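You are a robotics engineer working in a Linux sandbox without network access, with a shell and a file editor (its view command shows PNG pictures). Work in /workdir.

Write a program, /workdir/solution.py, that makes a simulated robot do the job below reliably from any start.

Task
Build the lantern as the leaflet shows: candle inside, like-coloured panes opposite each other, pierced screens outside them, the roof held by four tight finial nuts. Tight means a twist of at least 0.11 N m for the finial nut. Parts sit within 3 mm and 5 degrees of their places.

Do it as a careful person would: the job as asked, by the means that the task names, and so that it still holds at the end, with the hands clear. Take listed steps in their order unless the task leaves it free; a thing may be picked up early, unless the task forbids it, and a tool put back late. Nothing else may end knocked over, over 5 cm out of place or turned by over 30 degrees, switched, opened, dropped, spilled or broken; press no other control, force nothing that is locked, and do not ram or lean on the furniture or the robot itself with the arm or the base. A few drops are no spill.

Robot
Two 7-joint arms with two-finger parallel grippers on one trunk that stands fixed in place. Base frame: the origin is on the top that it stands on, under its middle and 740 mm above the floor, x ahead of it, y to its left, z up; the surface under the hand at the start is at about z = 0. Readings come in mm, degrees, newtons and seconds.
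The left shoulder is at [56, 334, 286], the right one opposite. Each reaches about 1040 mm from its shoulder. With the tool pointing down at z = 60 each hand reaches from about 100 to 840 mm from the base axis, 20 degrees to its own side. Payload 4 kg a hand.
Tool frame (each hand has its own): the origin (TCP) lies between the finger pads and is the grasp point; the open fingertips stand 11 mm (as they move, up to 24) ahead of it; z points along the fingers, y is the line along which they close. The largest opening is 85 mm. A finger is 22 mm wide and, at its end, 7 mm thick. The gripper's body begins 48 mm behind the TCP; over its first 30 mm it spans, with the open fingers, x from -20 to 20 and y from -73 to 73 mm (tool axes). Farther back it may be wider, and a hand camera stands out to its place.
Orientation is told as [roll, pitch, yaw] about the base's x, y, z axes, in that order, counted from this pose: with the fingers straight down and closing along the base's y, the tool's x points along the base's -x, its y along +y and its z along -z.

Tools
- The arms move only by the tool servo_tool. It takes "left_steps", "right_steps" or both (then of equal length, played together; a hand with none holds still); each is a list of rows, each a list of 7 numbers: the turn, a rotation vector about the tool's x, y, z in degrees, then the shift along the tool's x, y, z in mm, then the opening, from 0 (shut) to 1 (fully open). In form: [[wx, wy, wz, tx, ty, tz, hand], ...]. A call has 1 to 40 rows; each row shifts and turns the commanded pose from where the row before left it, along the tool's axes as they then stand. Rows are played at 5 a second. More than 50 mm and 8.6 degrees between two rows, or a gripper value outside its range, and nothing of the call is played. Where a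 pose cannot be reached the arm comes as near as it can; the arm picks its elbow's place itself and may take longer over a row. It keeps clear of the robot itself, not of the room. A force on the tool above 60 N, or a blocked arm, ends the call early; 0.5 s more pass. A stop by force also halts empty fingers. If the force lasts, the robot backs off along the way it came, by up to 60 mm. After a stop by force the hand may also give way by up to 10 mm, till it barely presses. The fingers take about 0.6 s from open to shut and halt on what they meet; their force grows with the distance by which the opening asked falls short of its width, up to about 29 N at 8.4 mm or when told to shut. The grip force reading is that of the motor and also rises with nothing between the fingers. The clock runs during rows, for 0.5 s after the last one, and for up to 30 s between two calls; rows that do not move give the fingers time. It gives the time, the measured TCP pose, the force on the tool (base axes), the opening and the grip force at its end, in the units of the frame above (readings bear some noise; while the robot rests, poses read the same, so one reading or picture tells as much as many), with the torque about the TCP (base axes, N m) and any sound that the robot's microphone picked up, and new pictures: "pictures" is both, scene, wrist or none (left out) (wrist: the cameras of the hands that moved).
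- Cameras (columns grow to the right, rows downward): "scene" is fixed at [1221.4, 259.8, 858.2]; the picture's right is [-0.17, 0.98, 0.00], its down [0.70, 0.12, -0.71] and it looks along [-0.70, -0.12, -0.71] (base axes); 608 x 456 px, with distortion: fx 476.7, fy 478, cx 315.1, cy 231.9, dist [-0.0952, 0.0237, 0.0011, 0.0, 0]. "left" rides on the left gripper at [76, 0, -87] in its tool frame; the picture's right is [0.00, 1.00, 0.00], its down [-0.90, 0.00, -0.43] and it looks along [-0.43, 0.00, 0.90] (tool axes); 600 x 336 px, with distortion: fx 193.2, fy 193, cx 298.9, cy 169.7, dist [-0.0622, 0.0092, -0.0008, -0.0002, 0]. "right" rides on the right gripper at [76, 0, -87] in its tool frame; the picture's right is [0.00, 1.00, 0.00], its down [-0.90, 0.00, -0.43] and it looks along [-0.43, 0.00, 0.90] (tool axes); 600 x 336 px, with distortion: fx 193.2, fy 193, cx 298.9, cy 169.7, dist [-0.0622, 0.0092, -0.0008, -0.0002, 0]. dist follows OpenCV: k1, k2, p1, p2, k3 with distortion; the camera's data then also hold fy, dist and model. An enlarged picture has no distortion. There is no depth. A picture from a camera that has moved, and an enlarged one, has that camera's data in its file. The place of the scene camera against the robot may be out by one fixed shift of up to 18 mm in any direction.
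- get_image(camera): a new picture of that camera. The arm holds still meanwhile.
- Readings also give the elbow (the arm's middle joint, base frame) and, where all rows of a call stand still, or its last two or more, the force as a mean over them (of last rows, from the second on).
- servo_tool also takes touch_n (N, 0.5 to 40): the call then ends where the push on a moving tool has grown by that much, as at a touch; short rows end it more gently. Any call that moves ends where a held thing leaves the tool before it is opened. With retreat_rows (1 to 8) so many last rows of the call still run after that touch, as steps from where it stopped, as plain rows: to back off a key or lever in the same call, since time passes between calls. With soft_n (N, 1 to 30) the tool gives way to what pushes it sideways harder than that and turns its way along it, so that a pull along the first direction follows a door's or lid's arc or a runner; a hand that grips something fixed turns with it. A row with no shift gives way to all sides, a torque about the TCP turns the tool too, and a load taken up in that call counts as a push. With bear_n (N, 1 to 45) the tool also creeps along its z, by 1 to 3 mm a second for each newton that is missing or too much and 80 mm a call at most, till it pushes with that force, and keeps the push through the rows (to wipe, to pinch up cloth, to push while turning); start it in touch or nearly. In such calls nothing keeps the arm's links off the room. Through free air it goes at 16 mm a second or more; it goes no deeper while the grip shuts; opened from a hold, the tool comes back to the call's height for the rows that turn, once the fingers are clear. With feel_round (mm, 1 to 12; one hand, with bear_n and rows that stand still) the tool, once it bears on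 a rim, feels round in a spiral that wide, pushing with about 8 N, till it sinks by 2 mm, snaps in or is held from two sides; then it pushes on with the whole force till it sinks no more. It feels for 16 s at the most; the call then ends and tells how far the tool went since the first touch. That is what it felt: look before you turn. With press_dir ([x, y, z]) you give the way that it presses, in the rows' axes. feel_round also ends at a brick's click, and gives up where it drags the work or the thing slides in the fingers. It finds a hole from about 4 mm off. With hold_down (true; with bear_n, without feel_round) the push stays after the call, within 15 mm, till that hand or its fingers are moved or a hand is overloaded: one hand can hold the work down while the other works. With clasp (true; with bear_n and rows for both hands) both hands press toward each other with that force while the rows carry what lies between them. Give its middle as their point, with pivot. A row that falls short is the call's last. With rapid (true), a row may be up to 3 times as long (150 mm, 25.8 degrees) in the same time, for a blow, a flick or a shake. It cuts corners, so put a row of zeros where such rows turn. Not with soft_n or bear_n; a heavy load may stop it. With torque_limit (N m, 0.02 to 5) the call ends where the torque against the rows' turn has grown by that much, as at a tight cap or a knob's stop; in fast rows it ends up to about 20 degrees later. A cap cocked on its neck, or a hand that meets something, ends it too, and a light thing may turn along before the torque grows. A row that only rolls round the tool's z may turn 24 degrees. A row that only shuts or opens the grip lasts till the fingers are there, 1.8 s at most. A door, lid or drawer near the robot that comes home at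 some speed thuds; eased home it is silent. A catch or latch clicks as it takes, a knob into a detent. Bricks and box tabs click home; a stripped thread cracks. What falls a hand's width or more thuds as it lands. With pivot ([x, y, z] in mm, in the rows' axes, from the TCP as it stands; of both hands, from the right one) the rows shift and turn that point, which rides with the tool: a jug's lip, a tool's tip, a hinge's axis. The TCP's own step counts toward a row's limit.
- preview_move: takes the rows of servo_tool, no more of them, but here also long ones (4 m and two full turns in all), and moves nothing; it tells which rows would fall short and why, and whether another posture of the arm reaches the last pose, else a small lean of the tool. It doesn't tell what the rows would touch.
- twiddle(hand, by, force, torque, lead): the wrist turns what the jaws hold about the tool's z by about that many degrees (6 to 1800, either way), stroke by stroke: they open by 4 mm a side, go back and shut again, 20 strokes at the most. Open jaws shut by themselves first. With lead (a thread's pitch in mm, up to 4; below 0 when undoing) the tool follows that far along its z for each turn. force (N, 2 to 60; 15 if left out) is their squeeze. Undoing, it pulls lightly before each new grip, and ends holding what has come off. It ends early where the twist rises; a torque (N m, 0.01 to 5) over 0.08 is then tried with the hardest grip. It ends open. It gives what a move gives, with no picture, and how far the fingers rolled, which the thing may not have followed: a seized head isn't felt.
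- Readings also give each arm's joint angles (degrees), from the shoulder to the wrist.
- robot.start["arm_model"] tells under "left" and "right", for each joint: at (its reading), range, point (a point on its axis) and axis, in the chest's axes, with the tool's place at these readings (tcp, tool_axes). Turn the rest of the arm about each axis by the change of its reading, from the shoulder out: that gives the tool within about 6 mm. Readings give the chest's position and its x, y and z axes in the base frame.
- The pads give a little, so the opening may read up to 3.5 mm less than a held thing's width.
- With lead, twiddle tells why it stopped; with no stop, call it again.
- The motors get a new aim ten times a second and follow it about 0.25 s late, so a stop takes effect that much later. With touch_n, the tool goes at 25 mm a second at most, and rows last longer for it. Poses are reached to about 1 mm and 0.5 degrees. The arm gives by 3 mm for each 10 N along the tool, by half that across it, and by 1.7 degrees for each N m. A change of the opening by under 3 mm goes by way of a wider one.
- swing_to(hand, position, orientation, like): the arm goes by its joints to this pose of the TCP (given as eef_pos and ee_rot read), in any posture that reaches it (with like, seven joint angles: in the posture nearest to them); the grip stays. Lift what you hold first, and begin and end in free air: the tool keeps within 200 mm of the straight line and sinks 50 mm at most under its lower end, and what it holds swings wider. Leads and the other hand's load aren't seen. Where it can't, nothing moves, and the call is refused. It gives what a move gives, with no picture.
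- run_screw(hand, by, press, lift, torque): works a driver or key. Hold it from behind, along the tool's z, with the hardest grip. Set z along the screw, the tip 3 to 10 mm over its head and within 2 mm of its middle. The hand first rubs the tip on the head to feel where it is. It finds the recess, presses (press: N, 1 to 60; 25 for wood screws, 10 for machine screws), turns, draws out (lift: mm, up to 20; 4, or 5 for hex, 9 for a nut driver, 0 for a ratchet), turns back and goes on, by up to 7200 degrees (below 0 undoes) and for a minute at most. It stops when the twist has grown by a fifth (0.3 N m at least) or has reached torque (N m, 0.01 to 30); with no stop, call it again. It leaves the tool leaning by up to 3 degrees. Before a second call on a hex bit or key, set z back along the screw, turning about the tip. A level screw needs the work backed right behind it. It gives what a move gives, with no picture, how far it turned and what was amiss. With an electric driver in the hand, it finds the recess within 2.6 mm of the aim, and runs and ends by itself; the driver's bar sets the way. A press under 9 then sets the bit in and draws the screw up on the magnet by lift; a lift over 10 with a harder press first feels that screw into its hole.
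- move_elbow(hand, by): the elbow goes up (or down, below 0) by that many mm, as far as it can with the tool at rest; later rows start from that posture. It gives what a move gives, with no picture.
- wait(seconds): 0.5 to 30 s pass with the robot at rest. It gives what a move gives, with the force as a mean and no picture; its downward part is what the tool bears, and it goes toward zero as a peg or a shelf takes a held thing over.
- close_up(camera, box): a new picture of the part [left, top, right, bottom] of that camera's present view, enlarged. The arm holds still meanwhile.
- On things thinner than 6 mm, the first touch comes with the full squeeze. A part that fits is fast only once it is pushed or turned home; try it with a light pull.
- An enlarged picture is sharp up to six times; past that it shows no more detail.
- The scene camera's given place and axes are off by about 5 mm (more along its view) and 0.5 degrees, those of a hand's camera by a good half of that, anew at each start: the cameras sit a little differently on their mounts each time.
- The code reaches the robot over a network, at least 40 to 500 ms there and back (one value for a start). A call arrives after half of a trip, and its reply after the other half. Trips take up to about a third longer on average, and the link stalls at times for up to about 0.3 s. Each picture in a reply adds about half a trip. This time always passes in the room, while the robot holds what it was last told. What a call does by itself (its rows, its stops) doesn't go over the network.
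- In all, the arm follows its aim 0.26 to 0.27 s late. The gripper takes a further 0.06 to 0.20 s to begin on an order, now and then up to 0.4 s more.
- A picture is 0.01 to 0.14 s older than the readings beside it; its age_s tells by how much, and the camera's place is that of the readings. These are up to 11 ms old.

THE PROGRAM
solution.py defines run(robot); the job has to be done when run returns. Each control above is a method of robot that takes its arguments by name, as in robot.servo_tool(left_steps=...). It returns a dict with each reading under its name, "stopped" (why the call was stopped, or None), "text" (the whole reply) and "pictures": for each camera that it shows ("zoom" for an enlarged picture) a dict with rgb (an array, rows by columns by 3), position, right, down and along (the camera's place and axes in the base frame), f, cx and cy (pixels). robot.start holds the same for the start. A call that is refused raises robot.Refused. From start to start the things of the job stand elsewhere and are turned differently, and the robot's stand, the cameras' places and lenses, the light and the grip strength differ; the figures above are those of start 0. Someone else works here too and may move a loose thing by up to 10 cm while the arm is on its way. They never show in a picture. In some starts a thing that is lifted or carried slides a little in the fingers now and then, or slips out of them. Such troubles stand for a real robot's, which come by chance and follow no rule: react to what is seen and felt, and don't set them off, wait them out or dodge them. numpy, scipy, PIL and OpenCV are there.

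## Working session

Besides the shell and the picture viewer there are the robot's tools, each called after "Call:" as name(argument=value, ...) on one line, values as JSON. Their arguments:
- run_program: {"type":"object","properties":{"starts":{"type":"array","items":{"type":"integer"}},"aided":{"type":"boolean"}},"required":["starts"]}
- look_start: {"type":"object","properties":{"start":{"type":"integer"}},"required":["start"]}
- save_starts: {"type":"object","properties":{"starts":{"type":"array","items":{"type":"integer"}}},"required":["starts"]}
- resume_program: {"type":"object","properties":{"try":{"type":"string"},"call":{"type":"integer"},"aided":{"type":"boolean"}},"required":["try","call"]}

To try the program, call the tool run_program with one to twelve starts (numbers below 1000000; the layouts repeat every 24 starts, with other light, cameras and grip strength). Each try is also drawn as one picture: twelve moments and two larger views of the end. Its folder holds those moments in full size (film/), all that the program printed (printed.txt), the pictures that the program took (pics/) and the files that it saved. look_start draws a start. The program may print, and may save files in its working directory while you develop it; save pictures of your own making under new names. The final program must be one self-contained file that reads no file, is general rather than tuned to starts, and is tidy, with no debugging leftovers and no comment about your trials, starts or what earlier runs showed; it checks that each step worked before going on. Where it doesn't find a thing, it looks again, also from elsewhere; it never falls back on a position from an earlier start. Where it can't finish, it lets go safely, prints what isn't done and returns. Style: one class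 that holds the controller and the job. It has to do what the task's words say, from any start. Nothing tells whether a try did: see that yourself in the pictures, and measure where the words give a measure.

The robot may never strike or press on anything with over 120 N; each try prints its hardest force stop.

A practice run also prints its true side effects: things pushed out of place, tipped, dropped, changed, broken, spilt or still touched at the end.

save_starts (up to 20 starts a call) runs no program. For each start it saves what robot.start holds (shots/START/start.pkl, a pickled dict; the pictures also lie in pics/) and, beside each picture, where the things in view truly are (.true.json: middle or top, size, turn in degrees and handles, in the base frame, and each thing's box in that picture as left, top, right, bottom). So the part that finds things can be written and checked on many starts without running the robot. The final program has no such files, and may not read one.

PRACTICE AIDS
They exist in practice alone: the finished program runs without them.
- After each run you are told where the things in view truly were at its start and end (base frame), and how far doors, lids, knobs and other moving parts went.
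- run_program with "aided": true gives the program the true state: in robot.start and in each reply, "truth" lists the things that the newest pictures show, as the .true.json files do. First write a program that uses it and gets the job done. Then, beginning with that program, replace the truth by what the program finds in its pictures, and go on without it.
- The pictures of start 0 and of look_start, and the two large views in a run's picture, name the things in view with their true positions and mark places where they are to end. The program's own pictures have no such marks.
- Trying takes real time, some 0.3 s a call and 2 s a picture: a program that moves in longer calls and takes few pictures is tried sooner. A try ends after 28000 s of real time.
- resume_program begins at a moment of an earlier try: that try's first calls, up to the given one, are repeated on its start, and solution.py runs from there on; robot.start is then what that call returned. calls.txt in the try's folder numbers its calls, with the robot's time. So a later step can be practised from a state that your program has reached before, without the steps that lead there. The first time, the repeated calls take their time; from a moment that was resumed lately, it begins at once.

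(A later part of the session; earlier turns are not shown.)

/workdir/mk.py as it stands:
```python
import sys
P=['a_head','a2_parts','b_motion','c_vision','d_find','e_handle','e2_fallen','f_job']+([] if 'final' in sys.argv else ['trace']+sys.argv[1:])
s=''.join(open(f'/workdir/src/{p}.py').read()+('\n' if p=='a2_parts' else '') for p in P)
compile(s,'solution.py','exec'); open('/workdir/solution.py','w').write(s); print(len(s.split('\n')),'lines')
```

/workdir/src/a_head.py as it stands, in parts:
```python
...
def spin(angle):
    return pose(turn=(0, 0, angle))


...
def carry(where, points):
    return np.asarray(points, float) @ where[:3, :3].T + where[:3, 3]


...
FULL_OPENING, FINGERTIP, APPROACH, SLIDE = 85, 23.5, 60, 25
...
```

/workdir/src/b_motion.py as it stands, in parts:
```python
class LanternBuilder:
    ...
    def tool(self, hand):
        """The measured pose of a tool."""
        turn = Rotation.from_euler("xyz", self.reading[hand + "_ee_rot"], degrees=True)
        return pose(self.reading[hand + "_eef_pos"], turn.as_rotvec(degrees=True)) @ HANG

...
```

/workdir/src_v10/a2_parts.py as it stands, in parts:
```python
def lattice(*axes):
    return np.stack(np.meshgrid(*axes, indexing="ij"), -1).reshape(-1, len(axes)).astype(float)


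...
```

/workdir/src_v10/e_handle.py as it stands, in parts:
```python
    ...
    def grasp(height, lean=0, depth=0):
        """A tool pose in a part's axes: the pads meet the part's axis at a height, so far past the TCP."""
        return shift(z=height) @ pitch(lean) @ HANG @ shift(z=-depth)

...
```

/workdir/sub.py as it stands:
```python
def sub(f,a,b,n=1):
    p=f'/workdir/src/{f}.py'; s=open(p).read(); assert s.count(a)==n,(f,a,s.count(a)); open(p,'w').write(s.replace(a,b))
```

```bash
cd /workdir && cat src/d_find.py src/e2_fallen.py; ls runs/042_start124/pics | head -60
```

```text
    # ---- Finding things ----

    def sweep(self, hand, centres):
        """Pictures of the table from high over some places."""
        views = []
        for centre in centres:
            out = (centre - self.shoulder[hand]) * (1 - UP)
            eye = centre * (1 - UP) - unit(out) * (norm(out) - 500) / 6 + 470 * UP
            self.view_from(hand, eye)
            views.append(self.snap(hand, centre * (1 - UP), 190))
        return views

    def fan(self, hand, turn=0):
        return [self.shoulder[hand] + radius * heading(SIDE[hand] * (angle + turn)) for radius, angle in FAN]

    @staticmethod
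    def underside(kind, where):
        """The height of a part's lowest point."""
        return carry(where, PARTS[kind].bodies[0] if PARTS[kind].tilts else PARTS[kind].bulk)[:, 2].min()

    def resting(self, kind, place, tilt, yaw):
        """The pose of a round part that rests on a place."""
        where = spin(yaw) @ pitch(tilt) @ shift(z=-PARTS[kind].size[2] / 2 if tilt > 45 else 0)
        return pose(place - UP * self.underside(kind, where)) @ where

    @staticmethod
    def middle(thing):
        return carry(thing.pose, UP * PARTS[thing.kind].size[2] / 2)

    @staticmethod
    def freedoms(kind, where):
        """The shifts and turns that a resting part shows."""
        return [0, 1] if PARTS[kind].bodies and tilt_of(where) < 45 else [0, 1, 5]

    @staticmethod
    def align(kind, where, like):
        """Of the like poses of an upright part, the one that is turned least from another pose."""
        turn = bearing(like[:, 0]) - bearing(where[:, 0])
        return where @ spin(turn - wrap(turn, PARTS[kind].period))

    def snap_at(self, hand, thing, margin):
        size = PARTS[thing.kind].size
        if size[2] > 100:
            return self.snap(hand, carry(thing.pose, UP * min(size[2] - 10, 149)), 0.55 * size[0] + margin)
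        return self.snap(hand, self.middle(thing), 0.62 * size.max() + margin)

    def locate_round(self, views, kind, centre):
        """The pose of a round part near a place: it may stand or lie, on the table or on a board."""
        fits = []
        for tilt in PARTS[kind].tilts:
            for yaws in np.arange(0, 360, 15).reshape(4, -1) if tilt else [[0]]:
                where = self.search(views, kind, [self.resting(kind, centre, tilt, yaw) for yaw in yaws],
                                    lattice(span(21, 3), span(21, 3), (0, BOARD)), 3)
                where = self.fit(views, kind, where, [2, *self.freedoms(kind, where)], (6, 4.5, 3, 1.2))
                height = self.underside(kind, where)
                where = shift(z=BOARD * (height > BOARD / 2) - height) @ where
                fits.append(self.fit(views, kind, where, self.freedoms(kind, where), (2, 1.2, 0.8)))
        where = max(fits, key=lambda where: sum(self.match(view, kind, where) for view in views))
        if kind == "candle" and tilt_of(where) > 45:
            flame = lattice((0,), (-1, 1), range(70, 82, 2))
            where = max((where, where @ shift(z=65) @ pitch(180)),
                        key=lambda end: self.share(views, "brass", carry(end, flame)[None]).mean())
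        return where

    def locate_square(self, views, kind, rough, calibrate):
        """The pose of an upright part with corners, from a rough one."""
        step = 1 if kind in SHEETS else 2.5
        where = self.search(views, kind, [rough @ spin(angle) for angle in span(7, 1.2)],
                            lattice(span(6 * step, step), span(6 * step, step), (0,)), step)
        reaches = (7, 6, 5, 4, 3, 2, 1.2, 0.8) if calibrate else (2 * step, 1.5 * step, step, 1.2, 0.8)
        free = [0, 1, 5] + [2] * (kind == "roof") + MOUNT_FREEDOMS * calibrate
        return self.align(kind, self.fit(views, kind, where, free, reaches), rough)

    def miscoloured(self, views, kind, where, height=SHEET_HEIGHT):
        """Whether a line across a sheet shows that it is of another kind."""
        line = carry(where, lattice(span(36, 6), (0,), (height,)))[None]
        return kind in SHEETS and any((self.share(views, colour, line).mean() > 0.12) != (colour == SHEETS[kind])
                                      for colour in ("orange", "purple"))

    def stations(self, hand, thing, turn):
        """Where a camera is to look at a thing from, each place with the wrist's twist.
        They are turned round the thing, and farther if something would hide a nut."""
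        centre, obstacles = self.middle(thing), self.obstacles(thing)

        def plan(extra):
            for twist, *offset in STATIONS.get(thing.kind, NEAR):
                twist = np.clip(twist + turn + extra, -115, 115)
                yield centre * (1 - UP) + carry(spin(bearing(centre - self.shoulder[hand]) + twist), offset), twist

        def room(extra):
            sights = np.linspace(centre, [eye for eye, _ in plan(extra)], 30)[2:]
            return min(obstacles.query(sights)[0].min(), 18)

        return plan(max(sorted(range(-105, 106, 15), key=abs), key=room) if thing.kind == "nut" else 0)

    def inspect(self, hand, thing, turn=0):
        """Looks at a thing from near by and fits its pose; tells whether it is there.
        A hand's first sight of the frame also shows how its camera sits on its mount."""
        kind, centre, views = thing.kind, self.middle(thing) * (1 - UP), []
        for eye, twist in self.stations(hand, thing, turn):
            self.view_from(hand, eye, twist)
            views.append(self.snap_at(hand, thing, 12))
        mount, calibrate = self.mount[hand], kind == "frame" and hand not in self.calibrated
        if PARTS[kind].tilts:
            where, enough = self.locate_round(views, kind, centre), 0.46
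        else:
            where, enough = self.locate_square(views, kind, thing.pose, calibrate), 0.25 if kind == "rack" else 0.38
        matches = [self.match(view, kind, where) for view in views]
        if np.mean(matches) < enough or min(matches) < 0.6 * enough or self.miscoloured(views, kind, where):
            self.mount[hand] = mount
            return False
        if calibrate:
            self.calibrated.add(hand)
        thing.pose, thing.views = where, views
        return True

    def find(self, hand, thing):
        """Finds a thing where it was last seen, or else round there, or else anywhere on the table."""
        if self.inspect(hand, thing):
            return
        racked = (*SHEETS, "rack") if thing.kind in SHEETS else ()
        last, others = thing.pose, [other for other in self.things if other is not thing and other.kind not in racked]
        for centres, reach, turn in ((self.middle(thing) + circle(80, 0, 4), 180, 25),
                                     (self.fan(hand, -4), 2000, -25), (self.fan(hand, 6), 2000, 50)):
            spots = (spot for spot in self.spot(self.sweep(hand, centres), thing.kind, others)
                     if norm(place_of(spot - last)) < reach and norm(place_of(spot - self.aim[OTHER[hand]])[:2]) > 250)
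            for where in islice(spots, 3):
                guess = SimpleNamespace(kind=thing.kind, pose=self.align(thing.kind, where, last))
                if self.inspect(hand, guess, turn):
                    thing.pose, thing.views = guess.pose, guess.views
                    return
        raise RuntimeError(f"the {thing.kind} was not found")

    def confirm(self, hand, thing, slack=4, enough=0.3):
        """Takes a last look at a thing from where the hand is; tells whether it is still there."""
        kind, view = thing.kind, self.snap_at(hand, thing, 14)
        where = self.search([view], kind, [thing.pose], lattice(span(slack, 1), span(slack, 1), (0,)), 1.2)
        where = self.fit([view], kind, where, self.freedoms(kind, where))
        if self.match(view, kind, where) < enough:
            return False
        if thing.views and thing is not self.frame and norm(place_of(where - thing.pose)) < 2.5:
            where = self.fit([*thing.views, view], kind, where, self.freedoms(kind, where))
        thing.pose = where
        return True

    def confirm_seat(self, hand, seat):
        """Takes a last look at the frame or, once the roof hides that, at the bare stud under a seat."""
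        if self.frame.kind == "frame":
            return self.confirm(hand, self.frame)
        expected = self.frame.pose @ shift(*seat[:2, 3], POST_TOP + PLATE)
        stud = SimpleNamespace(kind="stud", pose=expected, views=[])
        seen = self.confirm(hand, stud, 8, 0.55)
        self.frame.pose = pose(place_of(stud.pose - expected)) @ self.frame.pose
        return seen

    def regard(self, hand):
        """Looks at the load between the fingers, notes how it sits now and gives how far it has slid.
        A candle that no slide accounts for may have swivelled about the pads."""
        thing, tool = self.load[hand], self.tool(hand)
        kind, expected = thing.kind, tool @ inv(thing.hold)
        if kind not in IN_HAND:
            return 0
        height, size, free = IN_HAND[kind]
        view = self.snap(hand, carry(expected, height * UP) - 8 * UP, size)
        step, reaches = (1.2, (1, 0.6)) if kind == "nut" else (2, (3.5, 2.2, 1.5, 1, 0.8))
        slides = [expected], -UP * np.arange(-3, 0.45 * PARTS[kind].size[2], 0.7)[:, None]
        swivels = ([tool @ pitch(angle) @ inv(thing.hold) for angle in span(52, 4)],
                   lattice(span(16, 2), (0,), span(16, 2)) @ tool[:3, :3].T)
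        guesses, enough = ((slides, swivels), 0.48) if kind == "candle" else ((slides,), 0.3)
        for poses, shifts in guesses:
            where = self.search([view], kind, poses, shifts, step)
            where = self.fit([view], kind, where, free, reaches, spin(bearing(tool[:3, 1]) - 90)[:3, :3])
            if self.match(view, kind, where) >= enough:
                self.seize(hand, thing, where)
                return norm(place_of(where - expected))
        return 0

    # ---- Retrieving a sheet that has toppled ----

    def find_toppled(self, hand, sheet, aside):
        """Looks for a sheet that leans or lies so far aside from its last place; tells whether it is there.
        Its top is the end that lies higher and farther from its slot."""
        kind, views = "toppled", []
        guess = SimpleNamespace(kind=kind, pose=pose(aside * sheet.home[:3, 1]) @ sheet.pose)
        centre = self.middle(guess) * (1 - UP)
        for eye, twist in self.stations(hand, guess, 0):
            self.view_from(hand, eye, twist)
            views.append(self.snap(hand, centre + 30 * UP, 120))
        for turn in (0, 30, -30, 60, -60, 90):
            way, fits = spin(bearing(sheet.pose[:, 0]) + turn), []
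            shifts = carry(way, lattice(span(35, 5), span(110, 5), range(1, 30, 7)))
            for tilts in np.arange(15, 165, 5).reshape(-1, 3):
                poses = [way @ spin(yaw) @ pose(turn=(tilt, 0, 0)) @ shift(z=-SHEET_HEIGHT / 2)
                         for tilt, yaw in product(tilts, span(15, 5))]
                poses = [pose(centre - UP * self.underside(kind, where)) @ where for where in poses]
                where = self.fit(views, kind, self.search(views, kind, poses, shifts, 5), range(6), (6, 4, 3, 2, 1.2))
                if abs(where[2, 1]) > 0.15 and not self.miscoloured(views, sheet.kind, where, 60):
                    fits.append((np.mean([self.match(view, kind, where) for view in views]), where))
            match, where = max(fits, key=lambda fit: fit[0], default=(0, None))
            if match > 0.5:
                foot, top = carry(inv(sheet.home), carry(where, (0 * UP, SHEET_HEIGHT * UP)))
                sheet.pose = where if abs(top[1]) + 1.8 * top[2] > abs(foot[1]) + 1.8 * foot[2] else where @ UPSET
                return True
        return False

    @staticmethod
    def pinches():
        """Yields holds on a sheet's edges, each with a cost, and the tool pose and the opening to begin with:
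        the fingers may come at a slant to the sheet, which then swings into line as they shut and rise."""
        for turn, depth, lean, slant, flip in product(
                range(0, 360, 90), (4, 8, 14, 22), span(45, 15), span(60, 10), (0, 180)):
            out, length = (45, SHEET_HEIGHT / 2) if turn % 180 else (SHEET_HEIGHT / 2, 45)
            reach = depth * heading(lean)[0] + 11 * abs(heading(lean)[1])
            over = (reach * abs(heading(slant)[1]) + 5) / heading(slant)[0]
            opening, aside = over + 6, np.sign(slant) * (over - 4) / 2
            for along in span(length - 16, 10) if opening < 65 else ():
                edge = shift(z=SHEET_HEIGHT / 2) @ pitch(turn) @ shift(along, 0, out) @ HANG
                fingers = pitch(lean) @ shift(z=depth - finger_reach(opening)) @ spin(flip)
                cost = (slant / 50) ** 2 + (lean / 60) ** 2 + (along / 80) ** 2 + 16 / depth + edge[2, 3] / 300
                yield cost, edge @ fingers, edge @ pose(turn=(slant, 0, 0)) @ shift(y=aside) @ fingers, opening

    def pinch_up(self, sheet):
        """Picks a toppled sheet up by an edge that stands free, and gives the hand that holds it.
        One that leans is squeezed only lightly till it is clear, so that it can't lever the rack."""
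        obstacles, best, way = self.obstacles(sheet), np.inf, None
        for cost, hold, start, opening in sorted(self.pinches(), key=lambda pinch: pinch[0]):
            tool = sheet.pose @ start
            tips = carry(tool, oblong(11, opening / 2 + 7, finger_reach(opening)))
            for hand in SIDE:
                if cost < best and tool[2, 2] < -0.4 and tips[:, 2].min() > 0:
                    total = cost + self.strain(hand, tool, obstacles, opening) + self.missed(tool)
                    if total < best:
                        best, way = total, (hand, hold, tool, opening)
        if way is None:
            raise RuntimeError(f"no finger gets under the {sheet.kind}")
        hand, sheet.hold, tool, opening = way
        self.misses.append(tool)
        self.park(OTHER[hand])
        self.opening[hand] = opening
        self.travel(hand, tool @ shift(z=-APPROACH))
        if not self.move(hand, tool, pace=4, touch_n=4):
            self.move(hand, self.aim[hand] @ shift(z=-0.5))
        if norm(place_of(self.tool(hand) - tool)) > 10:
            self.move(hand, tool @ shift(z=-APPROACH), pace=10)
            raise RuntimeError(f"the fingers don't get round the {sheet.kind}")
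        self.grip(hand, 0 if abs(sheet.pose[2, 1]) > 0.87 else opening - 8)
        held = tool @ inv(sheet.hold)
        low = self.underside(sheet.kind, held)
        for lift in np.arange(8, 150 - low, 8):
            while 0 < self.opening[hand] > self.width(hand) - 3:
                self.grip(hand, max(self.opening[hand] - 3.2, 0))
            self.move(hand, shift(z=lift) @ tool, pace=4)
        if self.grip(hand, 0) < 0.45 * GRIPS[sheet.kind][0]:
            raise RuntimeError(f"the {sheet.kind} did not come up with the fingers")
        sheet.pose, self.load[hand] = shift(z=35 - low) @ held, sheet
        return hand

    def plan_meeting(self, giver):
        """Where to hold a sheet out, and which way round the other hand is to take it: by its top, if there is room."""
        sheet, hand = self.load[giver], OTHER[giver]
        balls, obstacles, ways = np.concatenate([HAND, jaws(10)]), self.obstacles(sheet), []
        for upset, flip in product((False, True), (0, 180)):
            end = (UPSET if upset else np.eye(4)) @ spin(flip)
            hold = end @ self.grasp(105)
            gaps = norm(carry(hold, balls[:, None, :3]) - carry(sheet.hold, balls[:, :3]), axis=-1)
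            room = (gaps - balls[:, None, 3] - balls[:, 3]).min()
            for x, yaw, turn in product((430, 500), (90, -90), range(0, 360, 10)) if room > 8 else ():
                where = pose((x, 0, 310)) @ spin(yaw) @ pitch(turn) @ shift(z=-SHEET_HEIGHT / 2)
                tools = (giver, where @ sheet.hold), (hand, where @ hold)
                if all(tool[2, 2] < 0.2 and SIDE[arm] * tool[1, 2] < 0.2 for arm, tool in tools):
                    cost = sum(self.strain(arm, tool, obstacles) + np.exp(2 * tool[2, 2]) for arm, tool in tools)
                    ways.append((cost + 3 * upset + 15 / room, where, end))
        cost, where, end = min(ways, key=lambda way: way[0], default=(np.inf, None, None))
        if cost == np.inf:
            raise RuntimeError(f"the {sheet.kind} can't be handed over")
        return where, end

    def pass_sheet(self, giver):
        """Holds a sheet out for the other hand, which looks at it from both sides and takes it.
        If that hand has to take it by its foot, it passes it back."""
        sheet, hand, kind = self.load[giver], OTHER[giver], "toppled"
        meeting, end = self.plan_meeting(giver)
        hold = end @ self.grasp(105)
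        self.travel(giver, meeting @ sheet.hold)
        self.opening[hand], views = GRIPS[sheet.kind][1], []
        for aside in (-140, 140):
            self.travel(hand, meeting @ hold @ shift(0, aside, -APPROACH - 50))
            views.append(self.snap(hand, carry(meeting, UP * SHEET_HEIGHT / 2), 120))
        poses = [swing(place_of(self.tool(giver)), meeting[:3, 1] * angle) @ meeting for angle in span(45, 3)]
        where = self.search(views, kind, poses, lattice(span(39, 3), (0,), span(39, 3)) @ meeting[:3, :3].T, 3)
        where = self.fit(views, kind, where, range(6), (4, 3, 2, 1.2, 0.8))
        if np.mean([self.match(view, kind, where) for view in views]) < 0.35:
            raise RuntimeError(f"the {sheet.kind} can't be made out in the fingers")
        self.travel(hand, where @ hold @ shift(z=-APPROACH))
        self.close_in(hand, sheet.kind, where @ hold)
        self.seize(hand, sheet, where)
        self.release(giver, sheet.home @ inv(end))
        self.park(giver)
        return hand if hold[2, 3] > 60 else self.pass_sheet(hand)
000_left.json
000_left.png
000_right.json
000_right.png
000_scene.json
000_scene.png
006_zoom.json
006_zoom.png
008_zoom.json
008_zoom.png
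011_zoom.json
011_zoom.png
013_zoom.json
013_zoom.png
016_zoom.json
016_zoom.png
018_zoom.json
018_zoom.png
020_zoom.json
020_zoom.png
023_zoom.json
023_zoom.png
025_zoom.json
025_zoom.png
028_zoom.json
028_zoom.png
030_zoom.json
030_zoom.png
033_zoom.json
033_zoom.png
035_zoom.json
035_zoom.png
038_zoom.json
038_zoom.png
043_zoom.json
043_zoom.png
046_zoom.json
046_zoom.png
048_zoom.json
048_zoom.png
050_zoom.json
050_zoom.png
053_zoom.json
053_zoom.png
055_zoom.json
055_zoom.png
058_zoom.json
058_zoom.png
060_zoom.json
060_zoom.png
064_zoom.json
064_zoom.png
066_zoom.json
066_zoom.png
069_zoom.json
069_zoom.png
074_zoom.json
074_zoom.png
076_zoom.json
076_zoom.png
```

```bash
cd /workdir && python3 - <<'E'
from sub import sub
sub('f_job','''        holds = [(self.grasp(24, lean, depth), abs(abs(lean) - 90) / 30 + depth / 10)''','''        holds = [(self.grasp(22, lean, depth), abs(abs(lean) - 90) / 30 + depth / 10)''')
sub('f_job','''            hold = min((spin(angle) @ self.grasp(58) for angle in (0, 180)), key=lambda hold: (meeting @ hold)[2, 0])
''','''            covered = carry(candle.hold, lattice((-11, 11), (0,), (-10, 20)))[:, 2].max()
            top = self.grasp(np.clip(covered + FINGERTIP, 56, 72))
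            hold = min((top, spin(180) @ top), key=lambda hold: (meeting @ hold)[2, 0])
''')
E
sed -n 40,72p src/f_job.py; cat sub.py; cat src/x_candle.py
```

```text
        self.park("right")

    def pass_candle(self, candle):
        """Picks up the lying candle with the left hand, and takes it over by its top with the right.
        If it swivels in the fingers on the way, it is held out anew."""
        holds = [(self.grasp(22, lean, depth), abs(abs(lean) - 90) / 30 + depth / 10)
                 for lean in (*range(-120, -70, 5), *range(75, 125, 5)) for depth in (3, 6, 10)]
        self.take("left", candle, self.choose("left", candle, holds))
        self.opening["right"] = GRIPS["candle"][1]
        for _ in range(3):
            meeting = pose((430, 20, 290), (0.42 * (180 - tilt_of(candle.hold)), 0, 0)) @ spin(90)
            meeting = min((meeting @ spin(angle) for angle in (0, 180)), key=lambda where: (where @ candle.hold)[2, 2])
            covered = carry(candle.hold, lattice((-11, 11), (0,), (-10, 20)))[:, 2].max()
            top = self.grasp(np.clip(covered + FINGERTIP, 56, 72))
            hold = min((top, spin(180) @ top), key=lambda hold: (meeting @ hold)[2, 0])
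            self.travel("left", meeting @ candle.hold)
            self.travel("right", meeting @ hold @ shift(z=-APPROACH - 20))
            if self.regard("left") < 5:
                break
        where = self.tool("left") @ inv(candle.hold)
        where = where @ spin(bearing((inv(where) @ meeting)[:, 0]))
        self.close_in("right", "candle", where @ hold)
        self.seize("right", candle, where)
        places = [place_of(self.frame.pose) * share + self.shoulder["left"] * (1 - UP) * (1 - share)
                  for share in (0.4, 0.5, 0.6)]
        obstacles = self.obstacles(candle)
        aside = min((pose(place) @ spin(angle) for place in places for angle in range(0, 360, 45)),
                    key=lambda seat: self.strain("right", seat @ candle.hold, obstacles, GRIPS["candle"][1]))
        self.release("left", aside, 75)
        self.park("left")

    def set_candle(self):
        candle, hand = self.first("candle"), "left"
def sub(f,a,b,n=1):
    p=f'/workdir/src/{f}.py'; s=open(p).read(); assert s.count(a)==n,(f,a,s.count(a)); open(p,'w').write(s.replace(a,b))
class _Exp(_Dev):
    def steps(s):
        return list(super().steps())[:2]
    def regard(s, hand):
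        d = super().regard(hand); t = s.load[hand]
        print('  regard', hand, s.robot.n, f'{d:.1f}', place_of(t.hold), f'{tilt_of(t.hold):.0f}', 'grip', s.reading[hand + '_grip_force'], file=_OUT); return d
```

```bash
cd /workdir && python3 - <<'E'
from sub import sub
sub('f_job','''            covered = carry(candle.hold, lattice((-11, 11), (0,), (-10, 20)))[:, 2].max()
            top = self.grasp(np.clip(covered + FINGERTIP, 56, 72))
            hold = min((top, spin(180) @ top), key=lambda hold: (meeting @ hold)[2, 0])
''','''            hold = min((spin(angle) @ self.grasp(56) for angle in (0, 180)), key=lambda hold: (meeting @ hold)[2, 0])
''')
sub('f_job','''        where = self.tool("left") @ inv(candle.hold)
        where = where @ spin(bearing''','''        covered = carry(candle.hold, lattice((-11, 11), (0,), (-10, 20)))[:, 2].max()
        hold[2, 3] = np.clip(covered + FINGERTIP, 56, 72)
        where = self.tool("left") @ inv(candle.hold)
        where = where @ spin(bearing''')
sub('f_job','''        """Picks up the lying candle with the left hand, and takes it over by its top with the right.
        If it swivels in the fingers on the way, it is held out anew."""''','''        """Picks up the lying candle with the left hand, and takes it over with the right, by as much of
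        its top as the left fingers leave free. If it swivels in them on the way, it is held out anew."""''')
E
python3 mk.py x_candle
```

```text
1481 lines
```

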